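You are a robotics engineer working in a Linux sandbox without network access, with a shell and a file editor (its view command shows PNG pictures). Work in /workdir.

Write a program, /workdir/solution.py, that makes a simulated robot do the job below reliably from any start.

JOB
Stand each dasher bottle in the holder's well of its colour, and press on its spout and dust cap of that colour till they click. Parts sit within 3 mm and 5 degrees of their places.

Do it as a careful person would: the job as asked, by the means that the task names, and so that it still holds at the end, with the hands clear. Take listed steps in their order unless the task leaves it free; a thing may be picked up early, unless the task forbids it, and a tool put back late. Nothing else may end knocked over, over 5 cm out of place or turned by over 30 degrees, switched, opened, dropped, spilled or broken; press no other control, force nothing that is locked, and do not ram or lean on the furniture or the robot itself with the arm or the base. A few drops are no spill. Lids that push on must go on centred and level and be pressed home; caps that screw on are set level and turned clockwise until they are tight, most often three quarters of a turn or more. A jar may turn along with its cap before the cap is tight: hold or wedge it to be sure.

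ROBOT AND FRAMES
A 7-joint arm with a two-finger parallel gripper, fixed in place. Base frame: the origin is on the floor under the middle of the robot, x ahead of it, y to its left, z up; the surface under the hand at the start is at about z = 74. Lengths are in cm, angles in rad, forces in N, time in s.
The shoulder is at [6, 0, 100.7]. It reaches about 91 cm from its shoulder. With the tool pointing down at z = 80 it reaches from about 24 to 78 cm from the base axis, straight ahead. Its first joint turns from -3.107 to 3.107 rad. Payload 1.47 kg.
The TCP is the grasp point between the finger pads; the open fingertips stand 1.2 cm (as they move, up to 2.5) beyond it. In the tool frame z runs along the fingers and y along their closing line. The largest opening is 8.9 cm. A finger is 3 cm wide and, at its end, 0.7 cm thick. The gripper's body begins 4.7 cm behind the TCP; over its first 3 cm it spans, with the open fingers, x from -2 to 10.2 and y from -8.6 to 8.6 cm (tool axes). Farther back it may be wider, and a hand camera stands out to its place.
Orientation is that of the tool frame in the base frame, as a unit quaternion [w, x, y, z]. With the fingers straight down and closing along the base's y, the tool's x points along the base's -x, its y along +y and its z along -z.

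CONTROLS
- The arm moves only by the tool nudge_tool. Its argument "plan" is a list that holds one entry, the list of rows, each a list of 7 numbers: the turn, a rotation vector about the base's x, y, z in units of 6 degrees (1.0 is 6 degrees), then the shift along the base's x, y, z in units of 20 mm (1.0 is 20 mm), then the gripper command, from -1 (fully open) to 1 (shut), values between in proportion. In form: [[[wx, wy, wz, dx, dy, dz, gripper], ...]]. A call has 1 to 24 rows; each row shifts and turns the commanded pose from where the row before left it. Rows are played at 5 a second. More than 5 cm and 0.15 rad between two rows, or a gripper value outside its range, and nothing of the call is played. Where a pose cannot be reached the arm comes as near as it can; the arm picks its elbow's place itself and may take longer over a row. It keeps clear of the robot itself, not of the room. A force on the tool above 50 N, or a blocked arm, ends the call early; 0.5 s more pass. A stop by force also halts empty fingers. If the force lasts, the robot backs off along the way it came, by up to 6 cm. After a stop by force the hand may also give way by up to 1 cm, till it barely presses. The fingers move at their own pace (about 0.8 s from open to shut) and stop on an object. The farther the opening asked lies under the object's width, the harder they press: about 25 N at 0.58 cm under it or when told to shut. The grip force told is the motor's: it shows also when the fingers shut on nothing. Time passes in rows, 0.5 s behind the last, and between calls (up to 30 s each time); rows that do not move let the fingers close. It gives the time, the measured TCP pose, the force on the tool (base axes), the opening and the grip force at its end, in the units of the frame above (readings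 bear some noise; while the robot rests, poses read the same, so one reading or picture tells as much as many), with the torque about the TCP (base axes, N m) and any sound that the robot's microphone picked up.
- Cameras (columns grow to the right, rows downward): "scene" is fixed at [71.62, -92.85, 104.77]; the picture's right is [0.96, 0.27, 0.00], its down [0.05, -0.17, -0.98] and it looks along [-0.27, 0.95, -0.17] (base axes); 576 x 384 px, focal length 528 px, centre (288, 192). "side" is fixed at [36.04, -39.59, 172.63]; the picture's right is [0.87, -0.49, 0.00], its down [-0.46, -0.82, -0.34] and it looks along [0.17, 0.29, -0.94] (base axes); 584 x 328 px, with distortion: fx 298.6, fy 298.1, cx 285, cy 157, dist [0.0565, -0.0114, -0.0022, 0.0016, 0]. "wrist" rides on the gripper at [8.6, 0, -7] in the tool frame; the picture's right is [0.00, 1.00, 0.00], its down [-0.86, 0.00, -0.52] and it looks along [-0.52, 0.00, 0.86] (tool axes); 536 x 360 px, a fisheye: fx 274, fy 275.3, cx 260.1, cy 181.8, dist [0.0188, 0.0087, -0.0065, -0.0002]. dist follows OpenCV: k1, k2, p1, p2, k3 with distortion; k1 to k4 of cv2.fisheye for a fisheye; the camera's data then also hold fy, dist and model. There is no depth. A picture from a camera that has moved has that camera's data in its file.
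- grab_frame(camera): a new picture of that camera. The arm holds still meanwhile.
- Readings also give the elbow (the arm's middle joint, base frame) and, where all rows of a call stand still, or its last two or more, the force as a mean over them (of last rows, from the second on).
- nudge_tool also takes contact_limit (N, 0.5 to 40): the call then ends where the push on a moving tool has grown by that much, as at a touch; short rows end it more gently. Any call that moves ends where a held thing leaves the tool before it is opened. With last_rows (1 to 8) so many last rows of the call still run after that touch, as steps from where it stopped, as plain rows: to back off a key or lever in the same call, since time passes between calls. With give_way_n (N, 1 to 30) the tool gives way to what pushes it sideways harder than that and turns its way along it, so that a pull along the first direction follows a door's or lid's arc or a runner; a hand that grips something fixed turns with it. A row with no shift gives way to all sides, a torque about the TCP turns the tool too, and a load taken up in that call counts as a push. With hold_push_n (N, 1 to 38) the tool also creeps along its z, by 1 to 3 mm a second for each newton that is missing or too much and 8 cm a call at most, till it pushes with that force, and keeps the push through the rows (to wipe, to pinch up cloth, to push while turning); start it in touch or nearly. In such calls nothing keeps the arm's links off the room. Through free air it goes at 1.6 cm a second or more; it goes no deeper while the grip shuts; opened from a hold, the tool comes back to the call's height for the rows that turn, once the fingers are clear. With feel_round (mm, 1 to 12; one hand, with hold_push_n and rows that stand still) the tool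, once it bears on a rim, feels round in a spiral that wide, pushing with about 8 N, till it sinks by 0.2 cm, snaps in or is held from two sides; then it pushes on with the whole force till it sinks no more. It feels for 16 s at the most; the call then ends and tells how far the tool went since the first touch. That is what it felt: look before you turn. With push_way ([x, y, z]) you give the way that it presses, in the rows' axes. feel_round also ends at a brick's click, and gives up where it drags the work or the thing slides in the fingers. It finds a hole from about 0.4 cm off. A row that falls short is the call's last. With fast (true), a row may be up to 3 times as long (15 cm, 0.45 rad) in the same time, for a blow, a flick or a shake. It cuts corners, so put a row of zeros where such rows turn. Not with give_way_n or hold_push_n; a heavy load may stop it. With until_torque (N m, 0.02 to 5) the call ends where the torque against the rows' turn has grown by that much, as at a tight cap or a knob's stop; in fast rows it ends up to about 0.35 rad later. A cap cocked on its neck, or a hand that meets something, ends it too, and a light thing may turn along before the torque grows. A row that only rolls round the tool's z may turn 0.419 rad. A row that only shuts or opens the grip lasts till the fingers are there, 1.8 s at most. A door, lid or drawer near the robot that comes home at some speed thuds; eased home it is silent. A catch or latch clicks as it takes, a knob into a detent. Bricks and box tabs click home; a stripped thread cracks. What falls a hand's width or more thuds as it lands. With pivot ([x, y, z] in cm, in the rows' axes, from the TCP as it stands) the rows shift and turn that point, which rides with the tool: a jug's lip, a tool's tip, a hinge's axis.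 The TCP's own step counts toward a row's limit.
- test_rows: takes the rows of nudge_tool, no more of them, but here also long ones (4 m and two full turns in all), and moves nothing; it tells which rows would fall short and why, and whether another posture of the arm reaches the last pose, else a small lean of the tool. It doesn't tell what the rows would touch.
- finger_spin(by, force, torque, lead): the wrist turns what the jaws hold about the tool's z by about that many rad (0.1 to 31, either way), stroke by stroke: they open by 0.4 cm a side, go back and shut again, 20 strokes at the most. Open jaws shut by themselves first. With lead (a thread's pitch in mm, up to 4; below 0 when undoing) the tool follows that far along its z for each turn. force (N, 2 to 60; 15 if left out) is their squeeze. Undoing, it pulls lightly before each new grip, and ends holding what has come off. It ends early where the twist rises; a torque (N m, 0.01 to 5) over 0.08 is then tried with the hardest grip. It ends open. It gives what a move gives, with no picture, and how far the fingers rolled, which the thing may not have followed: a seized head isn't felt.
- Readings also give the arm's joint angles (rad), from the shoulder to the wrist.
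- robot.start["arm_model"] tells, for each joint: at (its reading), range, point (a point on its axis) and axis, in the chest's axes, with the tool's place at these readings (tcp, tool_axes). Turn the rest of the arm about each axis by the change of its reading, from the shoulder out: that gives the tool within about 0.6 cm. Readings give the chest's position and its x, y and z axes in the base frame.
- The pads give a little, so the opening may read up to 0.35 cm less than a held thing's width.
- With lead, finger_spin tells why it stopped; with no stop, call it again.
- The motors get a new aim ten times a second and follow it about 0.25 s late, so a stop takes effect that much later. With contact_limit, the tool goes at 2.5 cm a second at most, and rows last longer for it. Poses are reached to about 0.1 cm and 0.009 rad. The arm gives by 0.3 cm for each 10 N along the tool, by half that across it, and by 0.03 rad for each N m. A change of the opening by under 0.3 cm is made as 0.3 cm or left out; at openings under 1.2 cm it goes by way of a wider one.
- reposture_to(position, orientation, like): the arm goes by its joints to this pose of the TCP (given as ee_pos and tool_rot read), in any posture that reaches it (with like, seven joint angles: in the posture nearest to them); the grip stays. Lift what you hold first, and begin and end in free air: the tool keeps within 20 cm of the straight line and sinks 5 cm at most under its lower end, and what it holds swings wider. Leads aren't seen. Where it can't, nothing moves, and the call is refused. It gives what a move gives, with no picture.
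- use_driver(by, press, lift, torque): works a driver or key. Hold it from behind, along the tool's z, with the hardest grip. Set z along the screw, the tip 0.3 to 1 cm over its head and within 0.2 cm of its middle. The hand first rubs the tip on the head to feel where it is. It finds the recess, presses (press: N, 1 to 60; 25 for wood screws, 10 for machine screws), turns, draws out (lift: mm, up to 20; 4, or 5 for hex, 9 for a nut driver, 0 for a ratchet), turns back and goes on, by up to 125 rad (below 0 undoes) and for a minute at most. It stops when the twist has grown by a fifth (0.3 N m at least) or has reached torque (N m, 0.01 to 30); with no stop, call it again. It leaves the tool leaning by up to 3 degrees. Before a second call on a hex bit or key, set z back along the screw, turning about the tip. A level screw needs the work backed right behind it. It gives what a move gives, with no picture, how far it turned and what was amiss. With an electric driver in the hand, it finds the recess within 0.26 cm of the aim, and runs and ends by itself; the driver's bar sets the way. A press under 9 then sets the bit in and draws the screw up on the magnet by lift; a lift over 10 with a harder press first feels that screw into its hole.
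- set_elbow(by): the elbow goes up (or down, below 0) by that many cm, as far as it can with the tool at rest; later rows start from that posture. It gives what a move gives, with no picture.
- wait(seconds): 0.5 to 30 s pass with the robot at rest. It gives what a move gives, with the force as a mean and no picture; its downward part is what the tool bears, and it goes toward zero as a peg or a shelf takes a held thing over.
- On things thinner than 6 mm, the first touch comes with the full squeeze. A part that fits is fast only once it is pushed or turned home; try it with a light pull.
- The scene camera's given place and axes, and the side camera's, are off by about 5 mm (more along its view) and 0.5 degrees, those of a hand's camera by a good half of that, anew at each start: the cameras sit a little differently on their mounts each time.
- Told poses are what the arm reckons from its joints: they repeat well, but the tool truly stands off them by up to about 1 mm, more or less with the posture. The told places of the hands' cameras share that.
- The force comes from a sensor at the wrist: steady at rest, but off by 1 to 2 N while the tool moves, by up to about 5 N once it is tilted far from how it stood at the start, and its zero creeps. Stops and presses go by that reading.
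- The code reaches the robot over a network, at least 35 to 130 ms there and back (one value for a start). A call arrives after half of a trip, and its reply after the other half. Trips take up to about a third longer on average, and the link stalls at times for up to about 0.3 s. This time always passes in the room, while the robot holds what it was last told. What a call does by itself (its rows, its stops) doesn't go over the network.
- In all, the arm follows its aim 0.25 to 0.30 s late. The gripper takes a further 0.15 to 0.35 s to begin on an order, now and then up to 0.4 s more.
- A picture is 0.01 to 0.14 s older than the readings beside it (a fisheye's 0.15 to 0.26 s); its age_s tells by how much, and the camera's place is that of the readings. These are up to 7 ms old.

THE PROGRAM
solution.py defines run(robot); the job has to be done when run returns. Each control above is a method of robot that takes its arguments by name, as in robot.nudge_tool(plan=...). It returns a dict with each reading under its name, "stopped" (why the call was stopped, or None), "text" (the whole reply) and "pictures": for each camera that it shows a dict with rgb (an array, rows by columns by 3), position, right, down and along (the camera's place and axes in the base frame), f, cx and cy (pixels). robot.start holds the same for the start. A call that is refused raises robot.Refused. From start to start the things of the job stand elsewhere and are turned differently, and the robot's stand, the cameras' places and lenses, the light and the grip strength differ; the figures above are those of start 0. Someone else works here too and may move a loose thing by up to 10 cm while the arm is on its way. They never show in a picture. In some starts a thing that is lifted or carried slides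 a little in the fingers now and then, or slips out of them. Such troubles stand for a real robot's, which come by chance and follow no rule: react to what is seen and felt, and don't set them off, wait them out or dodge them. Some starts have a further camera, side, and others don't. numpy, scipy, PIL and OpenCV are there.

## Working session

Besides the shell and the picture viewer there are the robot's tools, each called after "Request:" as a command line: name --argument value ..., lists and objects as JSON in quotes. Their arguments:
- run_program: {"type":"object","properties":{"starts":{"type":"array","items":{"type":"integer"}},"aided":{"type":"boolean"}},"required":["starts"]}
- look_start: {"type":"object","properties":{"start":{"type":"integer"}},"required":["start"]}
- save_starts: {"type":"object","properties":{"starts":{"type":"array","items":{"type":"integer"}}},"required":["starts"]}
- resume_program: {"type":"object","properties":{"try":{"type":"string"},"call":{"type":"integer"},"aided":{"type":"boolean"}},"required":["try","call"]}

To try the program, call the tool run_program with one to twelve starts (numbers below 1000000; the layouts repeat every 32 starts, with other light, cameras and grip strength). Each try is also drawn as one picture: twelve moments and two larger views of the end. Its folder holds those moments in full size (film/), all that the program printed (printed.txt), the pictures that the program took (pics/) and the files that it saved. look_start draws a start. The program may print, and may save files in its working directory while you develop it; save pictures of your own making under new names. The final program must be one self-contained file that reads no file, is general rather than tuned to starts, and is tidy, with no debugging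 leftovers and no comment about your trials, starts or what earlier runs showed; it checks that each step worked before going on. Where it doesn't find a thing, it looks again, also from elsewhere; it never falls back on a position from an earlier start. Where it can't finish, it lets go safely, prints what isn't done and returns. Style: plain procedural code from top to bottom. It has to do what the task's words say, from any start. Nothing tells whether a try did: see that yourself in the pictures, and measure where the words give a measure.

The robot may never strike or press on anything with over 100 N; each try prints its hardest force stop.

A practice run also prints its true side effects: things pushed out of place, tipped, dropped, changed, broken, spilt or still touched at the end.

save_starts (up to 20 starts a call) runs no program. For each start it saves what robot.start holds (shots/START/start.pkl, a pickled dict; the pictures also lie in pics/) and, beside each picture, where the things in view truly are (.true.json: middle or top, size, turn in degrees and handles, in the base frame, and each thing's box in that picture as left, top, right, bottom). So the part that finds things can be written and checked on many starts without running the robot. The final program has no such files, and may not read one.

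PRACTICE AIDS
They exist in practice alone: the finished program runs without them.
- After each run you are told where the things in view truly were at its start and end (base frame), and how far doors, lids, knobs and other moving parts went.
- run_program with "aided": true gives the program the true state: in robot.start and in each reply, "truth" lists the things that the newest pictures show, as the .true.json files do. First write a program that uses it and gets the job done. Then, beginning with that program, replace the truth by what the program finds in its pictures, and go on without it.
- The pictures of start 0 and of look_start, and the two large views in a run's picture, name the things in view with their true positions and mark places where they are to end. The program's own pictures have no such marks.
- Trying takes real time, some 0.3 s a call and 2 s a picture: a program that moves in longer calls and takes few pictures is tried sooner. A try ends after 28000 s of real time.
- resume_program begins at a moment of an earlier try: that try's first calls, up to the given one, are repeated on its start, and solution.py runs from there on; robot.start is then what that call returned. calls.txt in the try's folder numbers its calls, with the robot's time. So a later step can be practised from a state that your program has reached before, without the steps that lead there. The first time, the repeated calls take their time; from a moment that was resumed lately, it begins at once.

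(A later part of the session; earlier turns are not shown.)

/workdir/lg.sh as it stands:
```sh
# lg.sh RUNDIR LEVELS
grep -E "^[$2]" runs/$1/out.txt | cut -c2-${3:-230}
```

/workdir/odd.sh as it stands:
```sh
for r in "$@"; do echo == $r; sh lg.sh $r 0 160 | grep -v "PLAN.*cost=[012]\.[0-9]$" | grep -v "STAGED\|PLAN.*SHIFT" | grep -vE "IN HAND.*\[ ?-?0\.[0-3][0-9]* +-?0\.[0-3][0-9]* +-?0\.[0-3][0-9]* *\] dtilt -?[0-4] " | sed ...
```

Request:
run_program --starts '[71,64,65,66,68,72,73,74,75,76,79,82]' --aided true

```text
start 71: the program ran to its end; ended at 1010 s after 488 calls; force stops 0; side effects: none; picture: runs/023_start71/film.png
truly, at the start (base frame, cm): red dasher bottle middle [62.2, 31.8, 79.2], turned -115.0 degrees; yellow dasher bottle middle [49.1, 46.1, 79.2], turned -101.0 degrees; green dasher bottle middle [37.6, 47.0, 79.2], turned 6.0 degrees; blue dasher bottle middle [38.2, 53.7, 79.2], turned -86.0 degrees; purple dasher bottle middle [70.0, 48.8, 79.2], turned -154.0 degrees; red spout middle [59.0, 44.4, 75.3], turned 145.0 degrees; red dust cap middle [31.6, 18.5, 74.8], turned -6.0 degrees; yellow spout middle [63.5, 24.4, 75.3], turned -122.0 degrees; yellow dust cap middle [24.8, 30.3, 74.8], turned -128.0 degrees; green spout middle [27.1, 49.9, 75.3], turned 159.0 degrees; green dust cap middle [25.2, 24.1, 74.8], turned -39.0 degrees; blue spout middle [53.4, 19.3, 75.3], turned -110.0 degrees; blue dust cap middle [29.0, 30.4, 74.8], turned 78.0 degrees; purple spout middle [41.2, 18.0, 75.3], turned -29.0 degrees; purple dust cap middle [69.6, 35.6, 74.8], turned -154.0 degrees; spout block middle [43.5, 27.7, 75.3], turned 0.0 degrees
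truly, at the end (base frame, cm): red dasher bottle middle [30.0, 37.0, 80.2], turned -85.0 degrees; yellow dasher bottle middle [36.7, 37.0, 80.2], turned -103.0 degrees; green dasher bottle middle [43.6, 36.9, 80.2], turned -9.0 degrees; blue dasher bottle middle [50.3, 37.1, 80.2], turned -97.0 degrees; purple dasher bottle middle [57.1, 36.9, 80.2], turned -155.0 degrees; red spout middle [30.0, 37.0, 86.9], turned 135.0 degrees; red dust cap middle [30.0, 37.1, 88.7], turned 103.0 degrees; yellow spout middle [36.7, 37.0, 86.9], turned 113.0 degrees; yellow dust cap middle [36.7, 37.0, 88.6], turned 127.0 degrees; green spout middle [43.6, 36.9, 86.9], turned 95.0 degrees; green dust cap middle [43.6, 36.9, 88.6], turned 102.0 degrees; blue spout middle [50.3, 37.1, 86.9], turned -126.0 degrees; blue dust cap middle [50.3, 37.1, 88.6], turned -84.0 degrees; purple spout middle [57.1, 36.9, 86.9], turned -68.0 degrees; purple dust cap middle [57.1, 36.9, 88.6], turned -38.0 degrees; spout block middle [43.5, 27.8, 75.3], turned 0.0 degrees
All bottles stand in their wells with spouts and dust caps on.

start 64: the program ran to its end; ended at 823 s after 403 calls; force stops 0; side effects: none; picture: runs/023_start64/film.png
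truly, at the start (base frame, cm): red dasher bottle middle [57.0, 20.8, 79.2], turned 177.0 degrees; yellow dasher bottle middle [35.8, 5.4, 79.2], turned 53.0 degrees; green dasher bottle middle [54.1, 10.1, 79.2], turned -30.0 degrees; blue dasher bottle middle [62.9, 15.6, 79.2], turned -136.0 degrees; purple dasher bottle middle [69.9, -1.0, 79.2], turned -55.0 degrees; red spout middle [54.5, -22.1, 75.3], turned -137.0 degrees; red dust cap middle [51.5, -26.7, 74.8], turned 88.0 degrees; yellow spout middle [81.7, -5.7, 75.3], turned -121.0 degrees; yellow dust cap middle [31.5, -1.1, 74.8], turned 70.0 degrees; green spout middle [67.6, -21.0, 75.3], turned -148.0 degrees; green dust cap middle [34.4, -7.7, 74.8], turned 170.0 degrees; blue spout middle [78.3, -8.8, 75.3], turned -8.0 degrees; blue dust cap middle [46.8, -22.3, 74.8], turned -58.0 degrees; purple spout middle [43.7, -15.1, 75.3], turned 154.0 degrees; purple dust cap middle [35.9, -13.7, 74.8], turned -78.0 degrees; spout block middle [46.8, -7.6, 75.3], turned -45.0 degrees
truly, at the end (base frame, cm): red dasher bottle middle [43.8, 8.6, 80.2], turned 162.0 degrees; yellow dasher bottle middle [48.5, 3.8, 80.2], turned 53.0 degrees; green dasher bottle middle [53.5, -1.0, 80.2], turned -46.0 degrees; blue dasher bottle middle [58.3, -5.9, 80.2], turned -166.0 degrees; purple dasher bottle middle [63.1, -10.6, 80.2], turned -70.0 degrees; red spout middle [43.8, 8.6, 86.9], turned -83.0 degrees; red dust cap middle [43.8, 8.6, 88.6], turned 31.0 degrees; yellow spout middle [48.5, 3.8, 86.9], turned 20.0 degrees; yellow dust cap middle [48.5, 3.8, 88.6], turned 90.0 degrees; green spout middle [53.5, -1.0, 86.9], turned 72.0 degrees; green dust cap middle [53.5, -1.0, 88.6], turned 39.0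 degrees; blue spout middle [58.3, -5.9, 86.9], turned 69.0 degrees; blue dust cap middle [58.3, -5.9, 88.6], turned 59.0 degrees; purple spout middle [63.1, -10.6, 86.9], turned 173.0 degrees; purple dust cap middle [63.1, -10.6, 88.6], turned 61.0 degrees; spout block middle [46.8, -7.6, 75.3], turned -45.0 degrees
All bottles stand in their wells with spouts and dust caps on.

start 65: the program ran to its end; ended at 1003 s after 531 calls; force stops 0; side effects: none; picture: runs/023_start65/film.png
truly, at the start (base frame, cm): red dasher bottle middle [51.7, 43.4, 79.2], turned 126.0 degrees; yellow dasher bottle middle [38.7, 62.5, 79.2], turned 54.0 degrees; green dasher bottle middle [56.4, 30.3, 79.2], turned -66.0 degrees; blue dasher bottle middle [61.7, 39.3, 79.2], turned -16.0 degrees; purple dasher bottle middle [36.4, 21.0, 79.2], turned -74.0 degrees; red spout middle [43.9, 58.9, 75.3], turned 136.0 degrees; red dust cap middle [42.7, 48.7, 74.8], turned -152.0 degrees; yellow spout middle [52.7, 25.0, 75.3], turned -77.0 degrees; yellow dust cap middle [17.1, 42.5, 74.8], turned -81.0 degrees; green spout middle [36.4, 54.7, 75.3], turned 54.0 degrees; green dust cap middle [26.2, 33.1, 74.8], turned 179.0 degrees; blue spout middle [47.3, 53.1, 75.3], turned 178.0 degrees; blue dust cap middle [44.3, 17.8, 74.8], turned -138.0 degrees; purple spout middle [44.5, 36.0, 78.1], turned -169.0 degrees; purple dust cap middle [22.0, 47.6, 74.8], turned 24.0 degrees; spout block middle [32.7, 34.8, 75.3], turned -45.0 degrees
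truly, at the end (base frame, cm): red dasher bottle middle [29.7, 51.1, 80.2], turned 156.0 degrees; yellow dasher bottle middle [34.3, 46.1, 80.2], turned 54.0 degrees; green dasher bottle middle [39.3, 41.3, 80.2], turned -46.0 degrees; blue dasher bottle middle [44.0, 36.6, 80.2], turned 0.0 degrees; purple dasher bottle middle [48.8, 31.8, 80.2], turned -74.0 degrees; red spout middle [29.7, 51.1, 86.9], turned 67.0 degrees; red dust cap middle [29.7, 51.1, 88.6], turned 176.0 degrees; yellow spout middle [34.3, 46.1, 86.9], turned -5.0 degrees; yellow dust cap middle [34.3, 46.1, 88.6], turned -105.0 degrees; green spout middle [39.3, 41.3, 86.9], turned -134.0 degrees; green dust cap middle [39.3, 41.3, 88.6], turned -93.0 degrees; blue spout middle [44.0, 36.6, 86.9], turned -128.0 degrees; blue dust cap middle [44.0, 36.6, 88.6], turned -129.0 degrees; purple spout middle [48.8, 31.8, 86.9], turned -154.0 degrees; purple dust cap middle [48.8, 31.8, 88.6], turned -63.0 degrees; spout block middle [32.7, 34.8, 75.3], turned -45.0 degrees
All bottles stand in their wells with spouts and dust caps on.

start 66: the program ran to its end; ended at 815 s after 403 calls; force stops 0; side effects: none; picture: runs/023_start66/film.png
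truly, at the start (base frame, cm): red dasher bottle middle [47.4, 21.8, 79.2], turned 166.0 degrees; yellow dasher bottle middle [70.0, 1.1, 79.2], turned -146.0 degrees; green dasher bottle middle [78.1, 7.0, 79.2], turned 54.0 degrees; blue dasher bottle middle [62.0, 10.6, 79.2], turned -140.0 degrees; purple dasher bottle middle [59.7, 22.4, 79.2], turned -110.0 degrees; red spout middle [52.2, 26.7, 75.3], turned -140.0 degrees; red dust cap middle [40.9, -4.4, 74.8], turned 155.0 degrees; yellow spout middle [45.4, -10.7, 75.3], turned -152.0 degrees; yellow dust cap middle [32.9, 11.7, 74.8], turned 50.0 degrees; green spout middle [73.1, 11.5, 75.3], turned -13.0 degrees; green dust cap middle [74.2, -8.5, 74.8], turned -123.0 degrees; blue spout middle [31.4, 0.5, 75.3], turned -156.0 degrees; blue dust cap middle [56.5, 16.5, 74.8], turned 146.0 degrees; purple spout middle [57.1, -20.7, 75.3], turned 166.0 degrees; purple dust cap middle [26.7, 5.9, 74.8], turned 58.0 degrees; dasher bottle leaflet middle [78.6, 28.4, 87.3], turned -48.0 degrees
truly, at the end (base frame, cm): red dasher bottle middle [43.7, 15.6, 80.2], turned 166.0 degrees; yellow dasher bottle middle [48.5, 10.8, 80.2], turned -145.0 degrees; green dasher bottle middle [53.5, 6.0, 80.2], turned 53.0 degrees; blue dasher bottle middle [58.3, 1.2, 80.2], turned -155.0 degrees; purple dasher bottle middle [63.0, -3.6, 80.2], turned -140.0 degrees; red spout middle [43.7, 15.6, 86.9], turned 53.0 degrees; red dust cap middle [43.7, 15.6, 88.6], turned 64.0 degrees; yellow spout middle [48.5, 10.8, 86.9], turned 68.0 degrees; yellow dust cap middle [48.5, 10.8, 88.6], turned 78.0 degrees; green spout middle [53.5, 6.0, 86.9], turned 69.0 degrees; green dust cap middle [53.5, 6.0, 88.6],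 turned 44.0 degrees; blue spout middle [58.3, 1.2, 86.9], turned 85.0 degrees; blue dust cap middle [58.3, 1.2, 88.6], turned 79.0 degrees; purple spout middle [63.0, -3.6, 86.9], turned 174.0 degrees; purple dust cap middle [63.0, -3.6, 88.6], turned -147.0 degrees; spout block middle [46.8, -0.6, 75.3], turned -45.0 degrees
All bottles stand in their wells with spouts and dust caps on.

start 68: the program ran to its end; ended at 773 s after 387 calls; force stops 0; side effects: none; picture: runs/023_start68/film.png
truly, at the start (base frame, cm): red dasher bottle middle [62.9, 31.7, 79.2], turned 156.0 degrees; yellow dasher bottle middle [53.5, 53.1, 79.2], turned 44.0 degrees; green dasher bottle middle [60.7, 43.7, 79.2], turned -60.0 degrees; blue dasher bottle middle [49.8, 43.0, 79.2], turned -23.0 degrees; purple dasher bottle middle [46.3, 57.9, 79.2], turned 148.0 degrees; red spout middle [50.0, 15.4, 75.3], turned 173.0 degrees; red dust cap middle [45.7, 22.0, 74.8], turned 135.0 degrees; yellow spout middle [27.5, 29.1, 75.3], turned 121.0 degrees; yellow dust cap middle [42.9, 18.0, 74.8], turned -32.0 degrees; green spout middle [20.4, 46.6, 75.3], turned 170.0 degrees; green dust cap middle [16.6, 33.2, 74.8], turned 173.0 degrees; blue spout middle [37.7, 55.7, 75.3], turned -133.0 degrees; blue dust cap middle [54.0, 24.1, 74.8], turned -110.0 degrees; purple spout middle [24.5, 54.0, 75.3], turned 131.0 degrees; purple dust cap middle [20.2, 37.0, 75.8], turned -141.0 degrees; spout block middle [32.7, 34.8, 75.3], turned -45.0 degrees
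truly, at the end (base frame, cm): red dasher bottle middle [29.7, 51.1, 80.2], turned -174.0 degrees; yellow dasher bottle middle [34.3, 46.1, 80.2], turned 45.0 degrees; green dasher bottle middle [39.2, 41.3, 80.2], turned -44.0 degrees; blue dasher bottle middle [44.0, 36.6, 80.2], turned -23.0 degrees; purple dasher bottle middle [48.8, 31.9, 80.2], turned 129.0 degrees; red spout middle [29.7, 51.1, 86.9], turned -25.0 degrees; red dust cap middle [29.7, 51.1, 88.6], turned 179.0 degrees; yellow spout middle [34.3, 46.1, 86.9], turned -160.0 degrees; yellow dust cap middle [34.3, 46.1, 88.6], turned -123.0 degrees; green spout middle [39.2, 41.3, 86.9], turned -159.0 degrees; green dust cap middle [39.2, 41.3, 88.6], turned -147.0 degrees; blue spout middle [44.0, 36.6, 86.9], turned -39.0 degrees; blue dust cap middle [44.0, 36.6, 88.6], turned -136.0 degrees; purple spout middle [48.8, 31.9, 86.9], turned -55.0 degrees; purple dust cap middle [48.8, 31.9, 88.6], turned -172.0 degrees; spout block middle [32.7, 34.8, 75.3], turned -45.0 degrees
All bottles stand in their wells with spouts and dust caps on.

start 72: the program ran to its end; ended at 854 s after 441 calls; force stops 0; side effects: none; picture: runs/023_start72/film.png
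truly, at the start (base frame, cm): red dasher bottle middle [47.4, 50.6, 79.2], turned -32.0 degrees; yellow dasher bottle middle [28.3, 49.8, 79.2], turned 92.0 degrees; green dasher bottle middle [55.6, 48.2, 79.2], turned -125.0 degrees; blue dasher bottle middle [35.1, 47.3, 79.2], turned -62.0 degrees; purple dasher bottle middle [71.4, 38.1, 79.2], turned -43.0 degrees; red spout middle [27.0, 26.2, 75.3], turned -83.0 degrees; red dust cap middle [50.3, 20.5, 74.8], turned 109.0 degrees; yellow spout middle [57.4, 37.1, 78.1], turned 155.0 degrees; yellow dust cap middle [25.4, 43.6, 74.8], turned -69.0 degrees; green spout middle [36.8, 19.9, 75.3], turned -99.0 degrees; green dust cap middle [63.6, 23.2, 74.8], turned 59.0 degrees; blue spout middle [71.7, 28.8, 75.3], turned -22.0 degrees; blue dust cap middle [60.1, 31.3, 74.8], turned -108.0 degrees; purple spout middle [30.1, 36.5, 78.1], turned 59.0 degrees; purple dust cap middle [30.3, 20.3, 74.8], turned -13.0 degrees
truly, at the end (base frame, cm): red dasher bottle middle [29.9, 37.1, 80.2], turned -31.0 degrees; yellow dasher bottle middle [36.7, 36.9, 80.2], turned 77.0 degrees; green dasher bottle middle [43.6, 37.0, 80.2], turned -125.0 degrees; blue dasher bottle middle [50.3, 36.9, 80.2], turned -77.0 degrees; purple dasher bottle middle [57.1, 37.0, 80.2], turned -43.0 degrees; red spout middle [29.9, 37.1, 86.9], turned 114.0 degrees; red dust cap middle [29.9, 37.1, 88.6], turned 109.0 degrees; yellow spout middle [36.7, 36.9, 86.9], turned 156.0 degrees; yellow dust cap middle [36.7, 36.9, 88.6], turned 127.0 degrees; green spout middle [43.6, 37.0, 86.9], turned 95.0 degrees; green dust cap middle [43.6, 37.0, 88.6], turned 113.0 degrees; blue spout middle [50.3, 36.9, 86.9], turned -143.0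 degrees; blue dust cap middle [50.3, 36.9, 88.6], turned -34.0 degrees; purple spout middle [57.1, 37.0, 86.9], turned 31.0 degrees; purple dust cap middle [57.1, 37.0, 88.6], turned -76.0 degrees; spout block middle [43.5, 27.7, 75.3], turned 0.0 degrees
All bottles stand in their wells with spouts and dust caps on.

start 73: the program ran to its end; ended at 766 s after 392 calls; force stops 0; side effects: none; picture: runs/023_start73/film.png
truly, at the start (base frame, cm): red dasher bottle middle [69.0, -14.4, 79.2], turned 110.0 degrees; yellow dasher bottle middle [47.2, 26.6, 79.2], turned -122.0 degrees; green dasher bottle middle [58.9, -17.5, 79.2], turned -68.0 degrees; blue dasher bottle middle [25.8, 4.0, 79.2], turned -12.0 degrees; purple dasher bottle middle [73.0, -4.4, 79.2], turned 177.0 degrees; red spout middle [57.5, 6.9, 75.3], turned -92.0 degrees; red dust cap middle [36.5, -12.2, 74.8], turned -97.0 degrees; yellow spout middle [50.3, -25.3, 75.3], turned -150.0 degrees; yellow dust cap middle [54.5, 22.1, 74.8], turned -150.0 degrees; green spout middle [45.4, 19.4, 75.3], turned 48.0 degrees; green dust cap middle [55.8, -22.5, 74.8], turned 147.0 degrees; blue spout middle [60.6, 18.2, 75.3], turned 110.0 degrees; blue dust cap middle [70.4, 9.2, 74.8], turned -103.0 degrees; purple spout middle [65.9, 2.0, 75.3], turned 127.0 degrees; purple dust cap middle [51.4, 15.9, 74.8], turned -29.0 degrees; spout block middle [43.3, -4.1, 75.3], turned -45.0 degrees
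truly, at the end (base frame, cm): red dasher bottle middle [40.2, 12.2, 80.2], turned 140.0 degrees; yellow dasher bottle middle [45.1, 7.3, 80.2], turned -136.0 degrees; green dasher bottle middle [49.9, 2.6, 80.2], turned -37.0 degrees; blue dasher bottle middle [54.6, -2.3, 80.2], turned -27.0 degrees; purple dasher bottle middle [59.5, -7.1, 80.2], turned 176.0 degrees; red spout middle [40.2, 12.2, 86.9], turned 19.0 degrees; red dust cap middle [40.2, 12.2, 88.6], turned 39.0 degrees; yellow spout middle [45.1, 7.3, 86.9], turned 36.0 degrees; yellow dust cap middle [45.1, 7.3, 88.6], turned 48.0 degrees; green spout middle [49.9, 2.6, 86.9], turned 51.0 degrees; green dust cap middle [49.9, 2.6, 88.6], turned 62.0 degrees; blue spout middle [54.6, -2.3, 86.9], turned 34.0 degrees; blue dust cap middle [54.6, -2.3, 88.6], turned 58.0 degrees; purple spout middle [59.5, -7.1, 86.9], turned -79.0 degrees; purple dust cap middle [59.5, -7.1, 88.6], turned 55.0 degrees; spout block middle [43.3, -4.1, 75.3], turned -45.0 degrees
All bottles stand in their wells with spouts and dust caps on.

start 74: the program ran to its end; ended at 871 s after 451 calls; force stops 0; side effects: none; picture: runs/023_start74/film.png
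truly, at the start (base frame, cm): red dasher bottle middle [42.6, 54.9, 79.2], turned -148.0 degrees; yellow dasher bottle middle [53.5, 45.5, 79.2], turned 173.0 degrees; green dasher bottle middle [50.8, 36.2, 79.2], turned -110.0 degrees; blue dasher bottle middle [47.5, 49.1, 79.2], turned -135.0 degrees; purple dasher bottle middle [61.0, 36.6, 79.2], turned -132.0 degrees; red spout middle [32.5, 54.5, 75.3], turned 135.0 degrees; red dust cap middle [56.8, 31.0, 74.8], turned -37.0 degrees; yellow spout middle [52.8, 6.8, 75.3], turned -113.0 degrees; yellow dust cap middle [45.1, 39.9, 74.8], turned -51.0 degrees; green spout middle [49.4, 24.8, 78.1], turned 23.0 degrees; green dust cap middle [62.8, 25.0, 74.8], turned 119.0 degrees; blue spout middle [17.0, 26.4, 75.3], turned -180.0 degrees; blue dust cap middle [25.1, 21.7, 74.8], turned -163.0 degrees; purple spout middle [36.8, 12.4, 75.3], turned 126.0 degrees; purple dust cap middle [58.3, 17.8, 74.8], turned 172.0 degrees; spout block middle [32.7, 27.7, 75.3], turned -45.0 degrees
truly, at the end (base frame, cm): red dasher bottle middle [29.6, 44.0, 80.2], turned -148.0 degrees; yellow dasher bottle middle [34.4, 39.0, 80.2], turned -172.0 degrees; green dasher bottle middle [39.3, 34.4, 80.2], turned -95.0 degrees; blue dasher bottle middle [44.1, 29.5, 80.2], turned -134.0 degrees; purple dasher bottle middle [48.8, 24.6, 80.2], turned -132.0 degrees; red spout middle [29.6, 44.0, 86.9], turned 148.0 degrees; red dust cap middle [29.6, 44.0, 88.6], turned 139.0 degrees; yellow spout middle [34.4, 39.0, 86.9], turned 114.0 degrees; yellow dust cap middle [34.4, 39.0, 88.6], turned 41.0 degrees; green spout middle [39.3, 34.4, 86.9], turned 52.0 degrees; green dust cap middle [39.3, 34.4, 88.6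], turned -110.0 degrees; blue spout middle [44.1, 29.5, 86.9], turned -96.0 degrees; blue dust cap middle [44.1, 29.5, 88.6], turned 172.0 degrees; purple spout middle [48.8, 24.6, 86.9], turned -85.0 degrees; purple dust cap middle [48.8, 24.6, 88.6], turned -47.0 degrees; spout block middle [32.7, 27.7, 75.3], turned -45.0 degrees
All bottles stand in their wells with spouts and dust caps on.

start 75: the program ran to its end; ended at 1040 s after 522 calls; force stops 0; side effects: none; picture: runs/023_start75/film.png
truly, at the start (base frame, cm): red dasher bottle middle [72.6, 12.6, 79.2], turned 63.0 degrees; yellow dasher bottle middle [57.0, 32.8, 79.2], turned 134.0 degrees; green dasher bottle middle [54.1, 42.3, 79.2], turned -173.0 degrees; blue dasher bottle middle [47.8, 52.1, 79.2], turned -138.0 degrees; purple dasher bottle middle [42.8, 45.4, 79.2], turned 40.0 degrees; red spout middle [29.6, 18.1, 75.3], turned -101.0 degrees; red dust cap middle [54.1, 8.0, 74.8], turned 128.0 degrees; yellow spout middle [53.7, -1.1, 75.3], turned 20.0 degrees; yellow dust cap middle [36.6, 43.5, 74.8], turned 168.0 degrees; green spout middle [24.0, 30.1, 75.3], turned 133.0 degrees; green dust cap middle [39.5, 11.8, 74.8], turned 76.0 degrees; blue spout middle [61.1, 38.9, 75.3], turned 168.0 degrees; blue dust cap middle [55.1, 26.2, 74.8], turned 40.0 degrees; purple spout middle [47.0, 2.9, 75.3], turned 172.0 degrees; purple dust cap middle [30.0, 35.0, 74.8], turned -118.0 degrees; spout block middle [39.7, 20.7, 75.3], turned -45.0 degrees
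truly, at the end (base frame, cm): red dasher bottle middle [36.7, 36.9, 80.2], turned 111.0 degrees; yellow dasher bottle middle [41.5, 32.0, 80.2], turned 149.0 degrees; green dasher bottle middle [46.4, 27.2, 80.2], turned 173.0 degrees; blue dasher bottle middle [51.1, 22.3, 80.2], turned -168.0 degrees; purple dasher bottle middle [55.9, 17.6, 80.2], turned 14.0 degrees; red spout middle [36.7, 36.9, 86.9], turned -18.0 degrees; red dust cap middle [36.7, 36.9, 88.6], turned 81.0 degrees; yellow spout middle [41.5, 32.0, 86.9], turned 97.0 degrees; yellow dust cap middle [41.5, 32.0, 88.6], turned -141.0 degrees; green spout middle [46.4, 27.2, 86.9], turned -7.0 degrees; green dust cap middle [46.4, 27.2, 88.6], turned -120.0 degrees; blue spout middle [51.1, 22.3, 86.9], turned -131.0 degrees; blue dust cap middle [51.1, 22.3, 88.6], turned -102.0 degrees; purple spout middle [55.9, 17.6, 86.9], turned -172.0 degrees; purple dust cap middle [55.9, 17.6, 88.6], turned -15.0 degrees; spout block middle [39.7, 20.7, 75.3], turned -45.0 degrees
All bottles stand in their wells with spouts and dust caps on.

start 76: the program ran to its end; ended at 939 s after 467 calls; force stops 0; side effects: none; picture: runs/023_start76/film.png
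truly, at the start (base frame, cm): red dasher bottle middle [48.9, 62.5, 79.2], turned 105.0 degrees; yellow dasher bottle middle [11.1, 65.7, 79.2], turned 92.0 degrees; green dasher bottle middle [31.0, 59.8, 79.2], turned -156.0 degrees; blue dasher bottle middle [20.9, 59.8, 79.2], turned 169.0 degrees; purple dasher bottle middle [12.0, 55.3, 79.2], turned 16.0 degrees; red spout middle [22.4, 52.3, 75.3], turned 67.0 degrees; red dust cap middle [32.0, 31.7, 74.8], turned 179.0 degrees; yellow spout middle [40.4, 60.5, 75.3], turned 24.0 degrees; yellow dust cap middle [17.5, 27.5, 74.8], turned -141.0 degrees; green spout middle [49.3, 51.7, 75.3], turned 0.0 degrees; green dust cap middle [51.1, 55.6, 74.8], turned 2.0 degrees; blue spout middle [24.8, 29.6, 75.3], turned -140.0 degrees; blue dust cap middle [41.5, 31.1, 74.8], turned 18.0 degrees; purple spout middle [42.8, 40.5, 75.3], turned -139.0 degrees; purple dust cap middle [11.1, 33.6, 74.8], turned 59.0 degrees; spout block middle [28.5, 37.7, 75.3], turned 0.0 degrees
truly, at the end (base frame, cm): red dasher bottle middle [14.8, 47.1, 80.2], turned 120.0 degrees; yellow dasher bottle middle [21.6, 47.0, 80.2], turned 77.0 degrees; green dasher bottle middle [28.5, 47.1, 80.2], turned -155.0 degrees; blue dasher bottle middle [35.3, 46.9, 80.2], turned 153.0 degrees; purple dasher bottle middle [42.1, 47.1, 80.2], turned -15.0 degrees; red spout middle [14.8, 47.1, 86.9], turned 125.0 degrees; red dust cap middle [14.8, 47.1, 88.6], turned 155.0 degrees; yellow spout middle [21.6, 47.0, 86.9], turned 109.0 degrees; yellow dust cap middle [21.6, 47.0, 88.6], turned -32.0 degrees; green spout middle [28.5, 47.1, 86.9], turned 26.0 degrees; green dust cap middle [28.5, 47.1, 88.6], turned -114.0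 degrees; blue spout middle [35.3, 46.9, 86.9], turned -128.0 degrees; blue dust cap middle [35.3, 46.9, 88.6], turned -86.0 degrees; purple spout middle [42.1, 47.1, 86.9], turned -41.0 degrees; purple dust cap middle [42.1, 47.1, 88.6], turned -47.0 degrees; spout block middle [28.5, 37.7, 75.3], turned 0.0 degrees
All bottles stand in their wells with spouts and dust caps on.

start 79: the program ran to its end; ended at 958 s after 478 calls; force stops 0; side effects: none; picture: runs/023_start79/film.png
truly, at the start (base frame, cm): red dasher bottle middle [49.4, 34.4, 79.2], turned 162.0 degrees; yellow dasher bottle middle [22.0, 59.7, 79.2], turned -110.0 degrees; green dasher bottle middle [66.4, 53.6, 79.2], turned -44.0 degrees; blue dasher bottle middle [26.2, 68.9, 79.2], turned 85.0 degrees; purple dasher bottle middle [37.6, 67.6, 79.2], turned 131.0 degrees; red spout middle [19.7, 49.0, 75.3], turned 154.0 degrees; red dust cap middle [39.1, 58.8, 74.8], turned 56.0 degrees; yellow spout middle [53.9, 70.4, 75.3], turned -128.0 degrees; yellow dust cap middle [41.6, 36.9, 74.8], turned -140.0 degrees; green spout middle [21.7, 40.9, 75.3], turned -6.0 degrees; green dust cap middle [58.6, 48.4, 74.8], turned -92.0 degrees; blue spout middle [32.9, 43.9, 77.9], turned -92.0 degrees; blue dust cap middle [56.3, 46.2, 74.8], turned 146.0 degrees; purple spout middle [29.0, 35.6, 75.3], turned -135.0 degrees; purple dust cap middle [62.6, 42.4, 74.8], turned -166.0 degrees
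truly, at the end (base frame, cm): red dasher bottle middle [24.8, 52.0, 80.2], turned -165.0 degrees; yellow dasher bottle middle [31.6, 52.0, 80.2], turned -125.0 degrees; green dasher bottle middle [38.4, 52.0, 80.2], turned -14.0 degrees; blue dasher bottle middle [45.2, 52.0, 80.2], turned 70.0 degrees; purple dasher bottle middle [52.0, 51.9, 80.2], turned 116.0 degrees; red spout middle [24.8, 52.0, 86.9], turned -128.0 degrees; red dust cap middle [24.8, 52.0, 88.6], turned 166.0 degrees; yellow spout middle [31.6, 52.0, 86.9], turned -41.0 degrees; yellow dust cap middle [31.6, 52.0, 88.6], turned -81.0 degrees; green spout middle [38.4, 52.0, 86.9], turned -96.0 degrees; green dust cap middle [38.4, 52.0, 88.6], turned 143.0 degrees; blue spout middle [45.2, 52.0, 86.9], turned -69.0 degrees; blue dust cap middle [45.2, 52.0, 88.6], turned -35.0 degrees; purple spout middle [52.0, 51.9, 86.9], turned -129.0 degrees; purple dust cap middle [52.0, 51.9, 88.6], turned -74.0 degrees; spout block middle [37.7, 43.8, 75.3], turned -2.0 degrees
All bottles stand in their wells with spouts and dust caps on.

start 82: the program ran to its end; ended at 889 s after 456 calls; force stops 0; side effects: none; picture: runs/023_start82/film.png
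truly, at the start (base frame, cm): red dasher bottle middle [55.2, 51.2, 79.2], turned -27.0 degrees; yellow dasher bottle middle [47.4, 45.8, 79.2], turned -152.0 degrees; green dasher bottle middle [56.5, 38.3, 79.2], turned 30.0 degrees; blue dasher bottle middle [44.7, 38.6, 79.2], turned 77.0 degrees; purple dasher bottle middle [70.7, 40.2, 79.2], turned 44.0 degrees; red spout middle [56.7, 16.7, 75.3], turned 167.0 degrees; red dust cap middle [65.6, 20.3, 74.8], turned 7.0 degrees; yellow spout middle [36.1, 47.0, 75.3], turned 69.0 degrees; yellow dust cap middle [49.9, 17.6, 74.8], turned -31.0 degrees; green spout middle [39.9, 11.6, 75.3], turned -149.0 degrees; green dust cap middle [27.5, 19.9, 74.8], turned 106.0 degrees; blue spout middle [29.6, 27.7, 75.3], turned -25.0 degrees; blue dust cap middle [30.5, 15.4, 74.8], turned 50.0 degrees; purple spout middle [67.1, 14.3, 75.3], turned -157.0 degrees; purple dust cap middle [55.4, 12.4, 74.8], turned 123.0 degrees; spout block middle [48.5, 22.7, 75.3], turned 0.0 degrees
truly, at the end (base frame, cm): red dasher bottle middle [34.9, 32.0, 80.2], turned 3.0 degrees; yellow dasher bottle middle [41.6, 31.9, 80.2], turned -168.0 degrees; green dasher bottle middle [48.4, 32.1, 80.2], turned 30.0 degrees; blue dasher bottle middle [55.2, 32.1, 80.2], turned 62.0 degrees; purple dasher bottle middle [62.1, 32.0, 80.2], turned 45.0 degrees; red spout middle [34.9, 32.0, 86.9], turned 85.0 degrees; red dust cap middle [34.9, 32.0, 88.6], turned 116.0 degrees; yellow spout middle [41.6, 31.9, 86.9], turned 64.0 degrees; yellow dust cap middle [41.6, 31.9, 88.6], turned 121.0 degrees; green spout middle [48.4, 32.1, 86.9], turned 115.0 degrees; green dust cap middle [48.4, 32.1, 88.6], turned 180.0 degrees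; blue spout middle [55.2, 32.1, 86.9], turned -157.0 degrees; blue dust cap middle [55.2, 32.1, 88.6], turned 144.0 degrees; purple spout middle [62.1, 32.0, 86.9], turned -71.0 degrees; purple dust cap middle [62.1, 32.0, 88.6], turned -95.0 degrees; spout block middle [48.5, 22.7, 75.3], turned 0.0 degrees
All bottles stand in their wells with spouts and dust caps on.
```

```bash
cd /workdir && sh odd.sh 023_start71 | cut -c1-190; grep -c snap runs/023*/out.txt | tr '\n' ' '; grep -n "PLAN red dust" runs/023_start71/out.txt; grep -A16 "hover red dust" runs/023_start71/out.txt | tail -17 | cut -c1-200
```

```text
== 023_start71
[39|87] TAKE FAILED
[116|262] TRUTH MOVED red spout [59.0, 44.4, 75.3] -> [61.3, 49.6, 75.3] tilt 91
[117|264] TRUTH MOVED red spout [61.3, 49.6, 75.3] -> [62.5, 52.2, 75.3] tilt 91
[119|267] TAKE FAILED
[183|398] IN HAND blue spout offset(tool) [-0.43 -0.09  0.31] dtilt -1 z 81.17 nudge_tool
[415|882] TAKE FAILED
[488|1010] END real 1236 surveys 5 pics 71 tries [1, 1, 1, 1, 1, 3, 1, 1, 1, 1, 1, 2, 1, 4, 1] left []
runs/023_start64/out.txt:10 runs/023_start65/out.txt:10 runs/023_start66/out.txt:10 runs/023_start68/out.txt:10 runs/023_start71/out.txt:10 runs/023_start72/out.txt:10 runs/023_start73/out.txt:10 runs/023_start74/out.txt:10 runs/023_start75/out.txt:10 runs/023_start76/out.txt:10 runs/023_start79/out.txt:10 runs/023_start82/out.txt:10 464:0[323|694] PLAN red dust cap slant 60 w=1.6 open=3.4 cost=0.7
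1[329|702] hover red dust cap match 0.69 shown 1.0 at [31.61 18.38 74.82] tilt 94 ERR [ 0.01 -0.12  0.02] truetilt 94
2[330|702]    . nudge {'contact_limit': 5} [32.8, 18.26, 77.15] F [1.2, -1.9, -2.5] w 3.36 0.1 
2[331|705]    . nudge  [32.78, 18.25, 77.13] F [0.8, -2.0, -2.5] w 1.57 23.8 
2[332|707]    . nudge  [32.8, 18.27, 81.09] F [0.5, -1.5, -3.0] w 1.57 24.7 
1[332|708] route [28.79 39.08 95.07] (22, array([82., 82., 86., 91., 93., 95.]))
2[333|708]    . nudge  [28.82, 39.12, 95.45] F [-0.4, 1.7, 4.0] w 1.52 23.9 
2[334|714]    . nudge {'contact_limit': 5} [28.89, 39.11, 95.01] F [-1.0, 1.4, 4.3] w 1.52 23.7 
2[335|714]    . nudge {'contact_limit': 4} [28.84, 39.14, 89.84] F [-1.0, 1.1, 5.4] w 1.52 23.8 {'stopped': 'CONTACT'}
1[335|720] tap [-0.  0.  0.] height 0.17 red dust cap match 0 shown 0 at [30.03 37.07 88.87] tilt 0 ERR [ 0.03 -0.03  0.17] truetilt 0
2[336|720]    . nudge  [28.84, 39.14, 89.83] F [-1.0, 1.3, 4.3] w 3.04 0.0 {'heard': 'snap'}
2[337|721]    . nudge {'contact_limit': 5} [29.2, 38.42, 90.12] F [-0.7, 1.6, 4.2] w 3.04 0.1 
2[338|722]    . nudge  [29.2, 38.42, 90.11] F [-0.9, 1.4, 4.3] w 1.68 23.8 
1[338|724] regrip red dust cap 1.68
2[339|724]    . nudge  [29.2, 38.42, 90.11] F [-1.0, 1.4, 4.3] w 2.69 0.0 
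2[340|725]    . nudge  [29.19, 38.35, 96.12] F [-1.0, 1.3, 4.2] w 2.69 0.1 
1[340|727] travel [26.41 25.56 97.32] rise 0 drop 0 [ 1.45  0.53 -0.08  1.56 -0.62  1.89  2.47] [ 0.88 -0.57  0.01  2.56  0.01  1.07 -0.01]
2[341|727]    . repos  [26.41, 25.57, 97.3] F [-0.3, -0.3, -0.2] w 2.69 0.0 
```

```bash
cd /workdir; wc -l src/*.py; cat build.py; cat src/p5.py
```

```text
   58 src/dev.py
  264 src/p1.py
  121 src/p2.py
  242 src/p3.py
  220 src/p4.py
  168 src/p5.py
  297 src/p6.py
   21 src/x1.py
   26 src/x2.py
   12 src/x3.py
   41 src/x4.py
   10 src/x5.py
 1480 total
import sys,re
parts=sys.argv[1:]
final='final' in parts
txt=''.join(open(f'/workdir/src/{p}.py').read() for p in parts if p!='final')
if final: txt=''.join(l for l in txt.splitlines(True) if '#DBG' not in l)
open('/workdir/solution.py','w').write(txt)
print(len(txt.splitlines()),'lines')


# ---------------------------------------------------------------- planning

def slanted_holds(kind):
    """Holds across a thing, from over its top or from its side."""
    for (slant, height, width), flip in product(GRIPS[kind], (1, -1)):
        s, c = np.sin(np.radians(slant)), np.cos(np.radians(slant))
        axis, side = np.array([flip * s, 0, -c]), np.array([-flip * c, 0, -s])
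        short = 1.5 * abs(c) - GRIP_DEPTH[kind] if slant > 45 else 0
        yield SimpleNamespace(base=fingertip(width) * UP - height * axis - short * side, axis=axis, side=side,
                              label=f'slant {flip * slant}',  #DBG
                              width=width, slack=0, fits=slant <= 75 and width > 1, tight=False,
                              cost=(min(slant / 100, abs(slant - 60) / 30) if slant <= 75 else 0.3) + (width < 1))


def tight_holds(kind):
    """Holds on a lying thing that need little room or reach: leaning, askew, off the middle of the pads, or endwise."""
    for (site, width, turn, cost), lean, across, flip in product(
            PINCHES[kind], np.radians([0, 15, -15, 30, -30, 42, -42, 55, -55]), (0, 0.55, -0.55, 1.05, -1.05), (0, 180)):
        axis, _, down = (rot_y(-lean) @ rot_z(np.radians(turn + flip))).T
        by_faces = turn == 90 and width < LENGTH[kind]
        inside = -0.85 if by_faces else (GRIP_DEPTH[kind] - 1.5 * abs(np.sin(lean)) - across * np.sin(lean)) / np.cos(lean)
        base = np.array([across, 0, fingertip(width) - inside]) - site * axis
        points = thing_points(kind, base, axis) - fingertip(width) * UP
        spare = 2 * abs(points[(abs(points[:, 0]) < 1.7) & (points[:, 2] < 0.2), 1]).max(initial=width / 2) - width
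        slack = spare if 0 < abs(turn) < 45 else 0
        off = width / 2 * abs(np.cos(np.radians(turn))) if turn > 45 else 0
        if abs(lean) < 0.6 if by_faces else inside > 0.3 + off * abs(np.sin(lean)) and abs(across) + off < 1.25 and spare - slack < 0.45:
            yield SimpleNamespace(base=base, axis=axis, side=-down, width=width + slack, slack=slack, fits=False, tight=True,
                                  label=f'site {site} turn {turn + flip} lean {np.degrees(lean):.0f} across {across}',  #DBG
                                  cost=cost + abs(across) / 2 + abs(lean) / 3)


@lru_cache(maxsize=None)
def holds(kind):
    """Ways to hold a thing: its base, its axis and its side that faces the hand, all in the tool frame, the best first.

    Those that `fit` can bring it to its place. The others only serve to move it, the `tight` ones only if it lies.
    """
    return sorted([*slanted_holds(kind), *tight_holds(kind)], key=lambda hold: hold.cost)


def frame_of(axis, side):
    third = unit(np.cross(axis, side))
    return np.stack([axis, np.cross(third, axis), third], 1)


def pose_for(hold, base, axis, side):
    """The pose at which a thing held so has that base and axis, with the hand on that side and the fingers off the table."""
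    rot = frame_of(axis, side) @ frame_of(hold.axis, hold.side).T
    tips = hand_points(hold.width)[0][:20] @ rot.T
    position = base - rot @ hold.base
    return position + max(0, TABLE + 0.2 - (position + tips)[:, 2].min()) * UP, rot


def sides_of(axis, count):
    return rot_z(np.arange(count) * 2 * np.pi / count)[:, :, 0] if abs(axis[2]) > 0.8 else [UP]


def room(job, pose, opening, things):
    """How much room the hand has at a pose beyond the gaps that it is to keep; below zero it does not fit."""
    points, keep = hand_points(opening)
    points = pose[0] + points @ pose[1].T
    return (distance(job, points, things) - keep).min() if (points[:, 2] - keep).min() > TABLE else -1


def effort(job, pose, opening, things, graze=0.0):
    """The cost of coming down to a pose and working there, with gaps smaller by `graze`; infinity if that cannot be done."""
    gap = room(job, pose, opening, things) + graze
    above = posture(raised(pose, max(10, TABLE + 18 - pose[0][2]))) if gap > 0 else None
    below = posture(pose) if above is not None else None
    if below is None or unlikeness(below, above) > 1 or arm_gap(job, np.stack([above, below]), things) < 1.2:
        return np.inf
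    return max(strain(above), strain(below)) + 3 * ramp(gap, 1.0, 0) ** 2 + 10 * graze


def ways_to_take(job, thing, things, fitting=False, graze=0.0):
    """The good ways to take a thing from among the other `things`, one for each hold; the easiest first.

    If there is none even to move it, the fingers open less and may graze what is next to it.
    """
    ways = []
    for hold in holds(thing.kind):
        if (fitting and not hold.fits) or (hold.tight and stands(thing)) or (thing.axis[2] < 0.8 and hold.axis[2] < -0.8):
            continue
        if not fitting and sum(way.cost < hold.cost + 0.8 for way in ways) >= 3:
            break
        options = []
        for side in sides_of(thing.axis, 12):
            for spare in (0.55,) if graze else (1.8, 0.9):
                cost = effort(job, pose_for(hold, thing.base, thing.axis, side), hold.width + spare, things, graze) + hold.cost
                cost += 0.7 * (spare < 1) + sum(1 + (h is hold) for h, s in thing.failed if min(h.axis @ hold.axis, s @ side) > 0.9)
                options.append(SimpleNamespace(hold=hold, side=side, opening=hold.width + spare, cost=cost, spot=None))
                if cost < hold.cost + 0.7:
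                    break
        ways.append(min(options, key=lambda way: way.cost))
    ways = sorted((way for way in ways if way.cost < np.inf), key=lambda way: way.cost)
    return ways if ways or fitting or graze > 0.3 else ways_to_take(job, thing, things, graze=graze + 0.17)


def neighbours(job, thing):
    """The things that the hand has to keep clear of while it fits this one."""
    return [t for t in located(job, but=thing) if not (t.home and t.colour == thing.colour)]


def ways_to_fit(job, thing, hold, joints):
    """Costs and sides of the ways to stand a thing held so in its place, coming from a posture; the easiest first."""
    ways = []
    for side in sides_of(UP, 24):
        pose = pose_for(hold, seat(job, thing), UP, side)
        cost = effort(job, pose, hold.width + 1.4, neighbours(job, thing))
        if cost < np.inf:
            ways.append((cost + 0.15 * unlikeness(posture(pose), joints), side))
    return sorted(ways, key=lambda way: way[0])


def plan_fitting(job, thing):
    """A way to take a thing with which it can be brought to its place in one go."""
    best = None
    for way in ways_to_take(job, thing, neighbours(job, thing), fitting=True):
        if best and way.cost > best.cost:
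            break
        fits = ways_to_fit(job, thing, way.hold, posture(pose_for(way.hold, thing.base, thing.axis, way.side)))
        way.cost += fits[0][0] if fits else np.inf
        if way.cost < (best.cost if best else np.inf):
            best = way
    return best


def finished_bottles(job):
    """The room that the bottles take once they stand in their wells with spouts and caps on."""
    return [SimpleNamespace(kind=kind, base=well_floor(job, colour) + height * UP, axis=UP)
            for colour in COLOURS for kind, height in (("bottle", 0), ("spout", 8.9), ("dust cap", 11.9))]


def plan_spot(job, thing, hold, here, upright):
    """A free spot on the table at which a thing held so can be set down, and from which it is easy to fit."""
    others = located(job, but=thing)
    later = [t for t in others if LENGTH[t.kind] <= LENGTH[thing.kind]] + finished_bottles(job)
    drawbacks = (abs(norm(job.spots - SHOULDER) - 58) / 8 - np.minimum(distance(job, job.spots + UP, others), 5)
                 + edge_risk(job, job.spots) / 4 + norm(job.spots - here) / 25)
    next_holds = [h for h in holds(thing.kind) if h.fits and (h.axis[2] < -0.8) == upright][:2]
    best = SimpleNamespace(cost=np.inf)
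    for i in np.argsort(drawbacks)[:60]:
        drawback = (drawbacks[i] - drawbacks.min()) / 2
        if best.cost < drawback + 0.4:
            break
        for heading in np.arange(12) * np.pi / 6:
            base, axis, side = (job.spots[i], UP, rot_z(heading)[:, 0]) if upright else (*lying(thing.kind, job.spots[i], heading), UP)
            if distance(job, thing_points(thing.kind, base, axis), others).min() < 1:
                continue
            cost = drawback + min(effort(job, pose_for(h, base, axis, side), h.width + 3, later) for h in next_holds)
            if cost < best.cost:
                cost += effort(job, pose_for(hold, base, axis, side), hold.width + 1.4, others)
            if cost < best.cost:
                best = SimpleNamespace(base=base, axis=axis, side=side, cost=cost)
    return best if best.cost < np.inf else None


def plan_shifting(job, thing):
    """A way to take a thing and a better spot to set it down at."""
    stances = [True] if thing.axis[2] > 0.8 else [True, False] if thing.kind == "bottle" else [False]
    for upright, way in product(stances, ways_to_take(job, thing, located(job, but=thing))[:4]):
        way.spot = plan_spot(job, thing, way.hold, thing.base, upright)
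        if way.spot:
            return way
    return None
```

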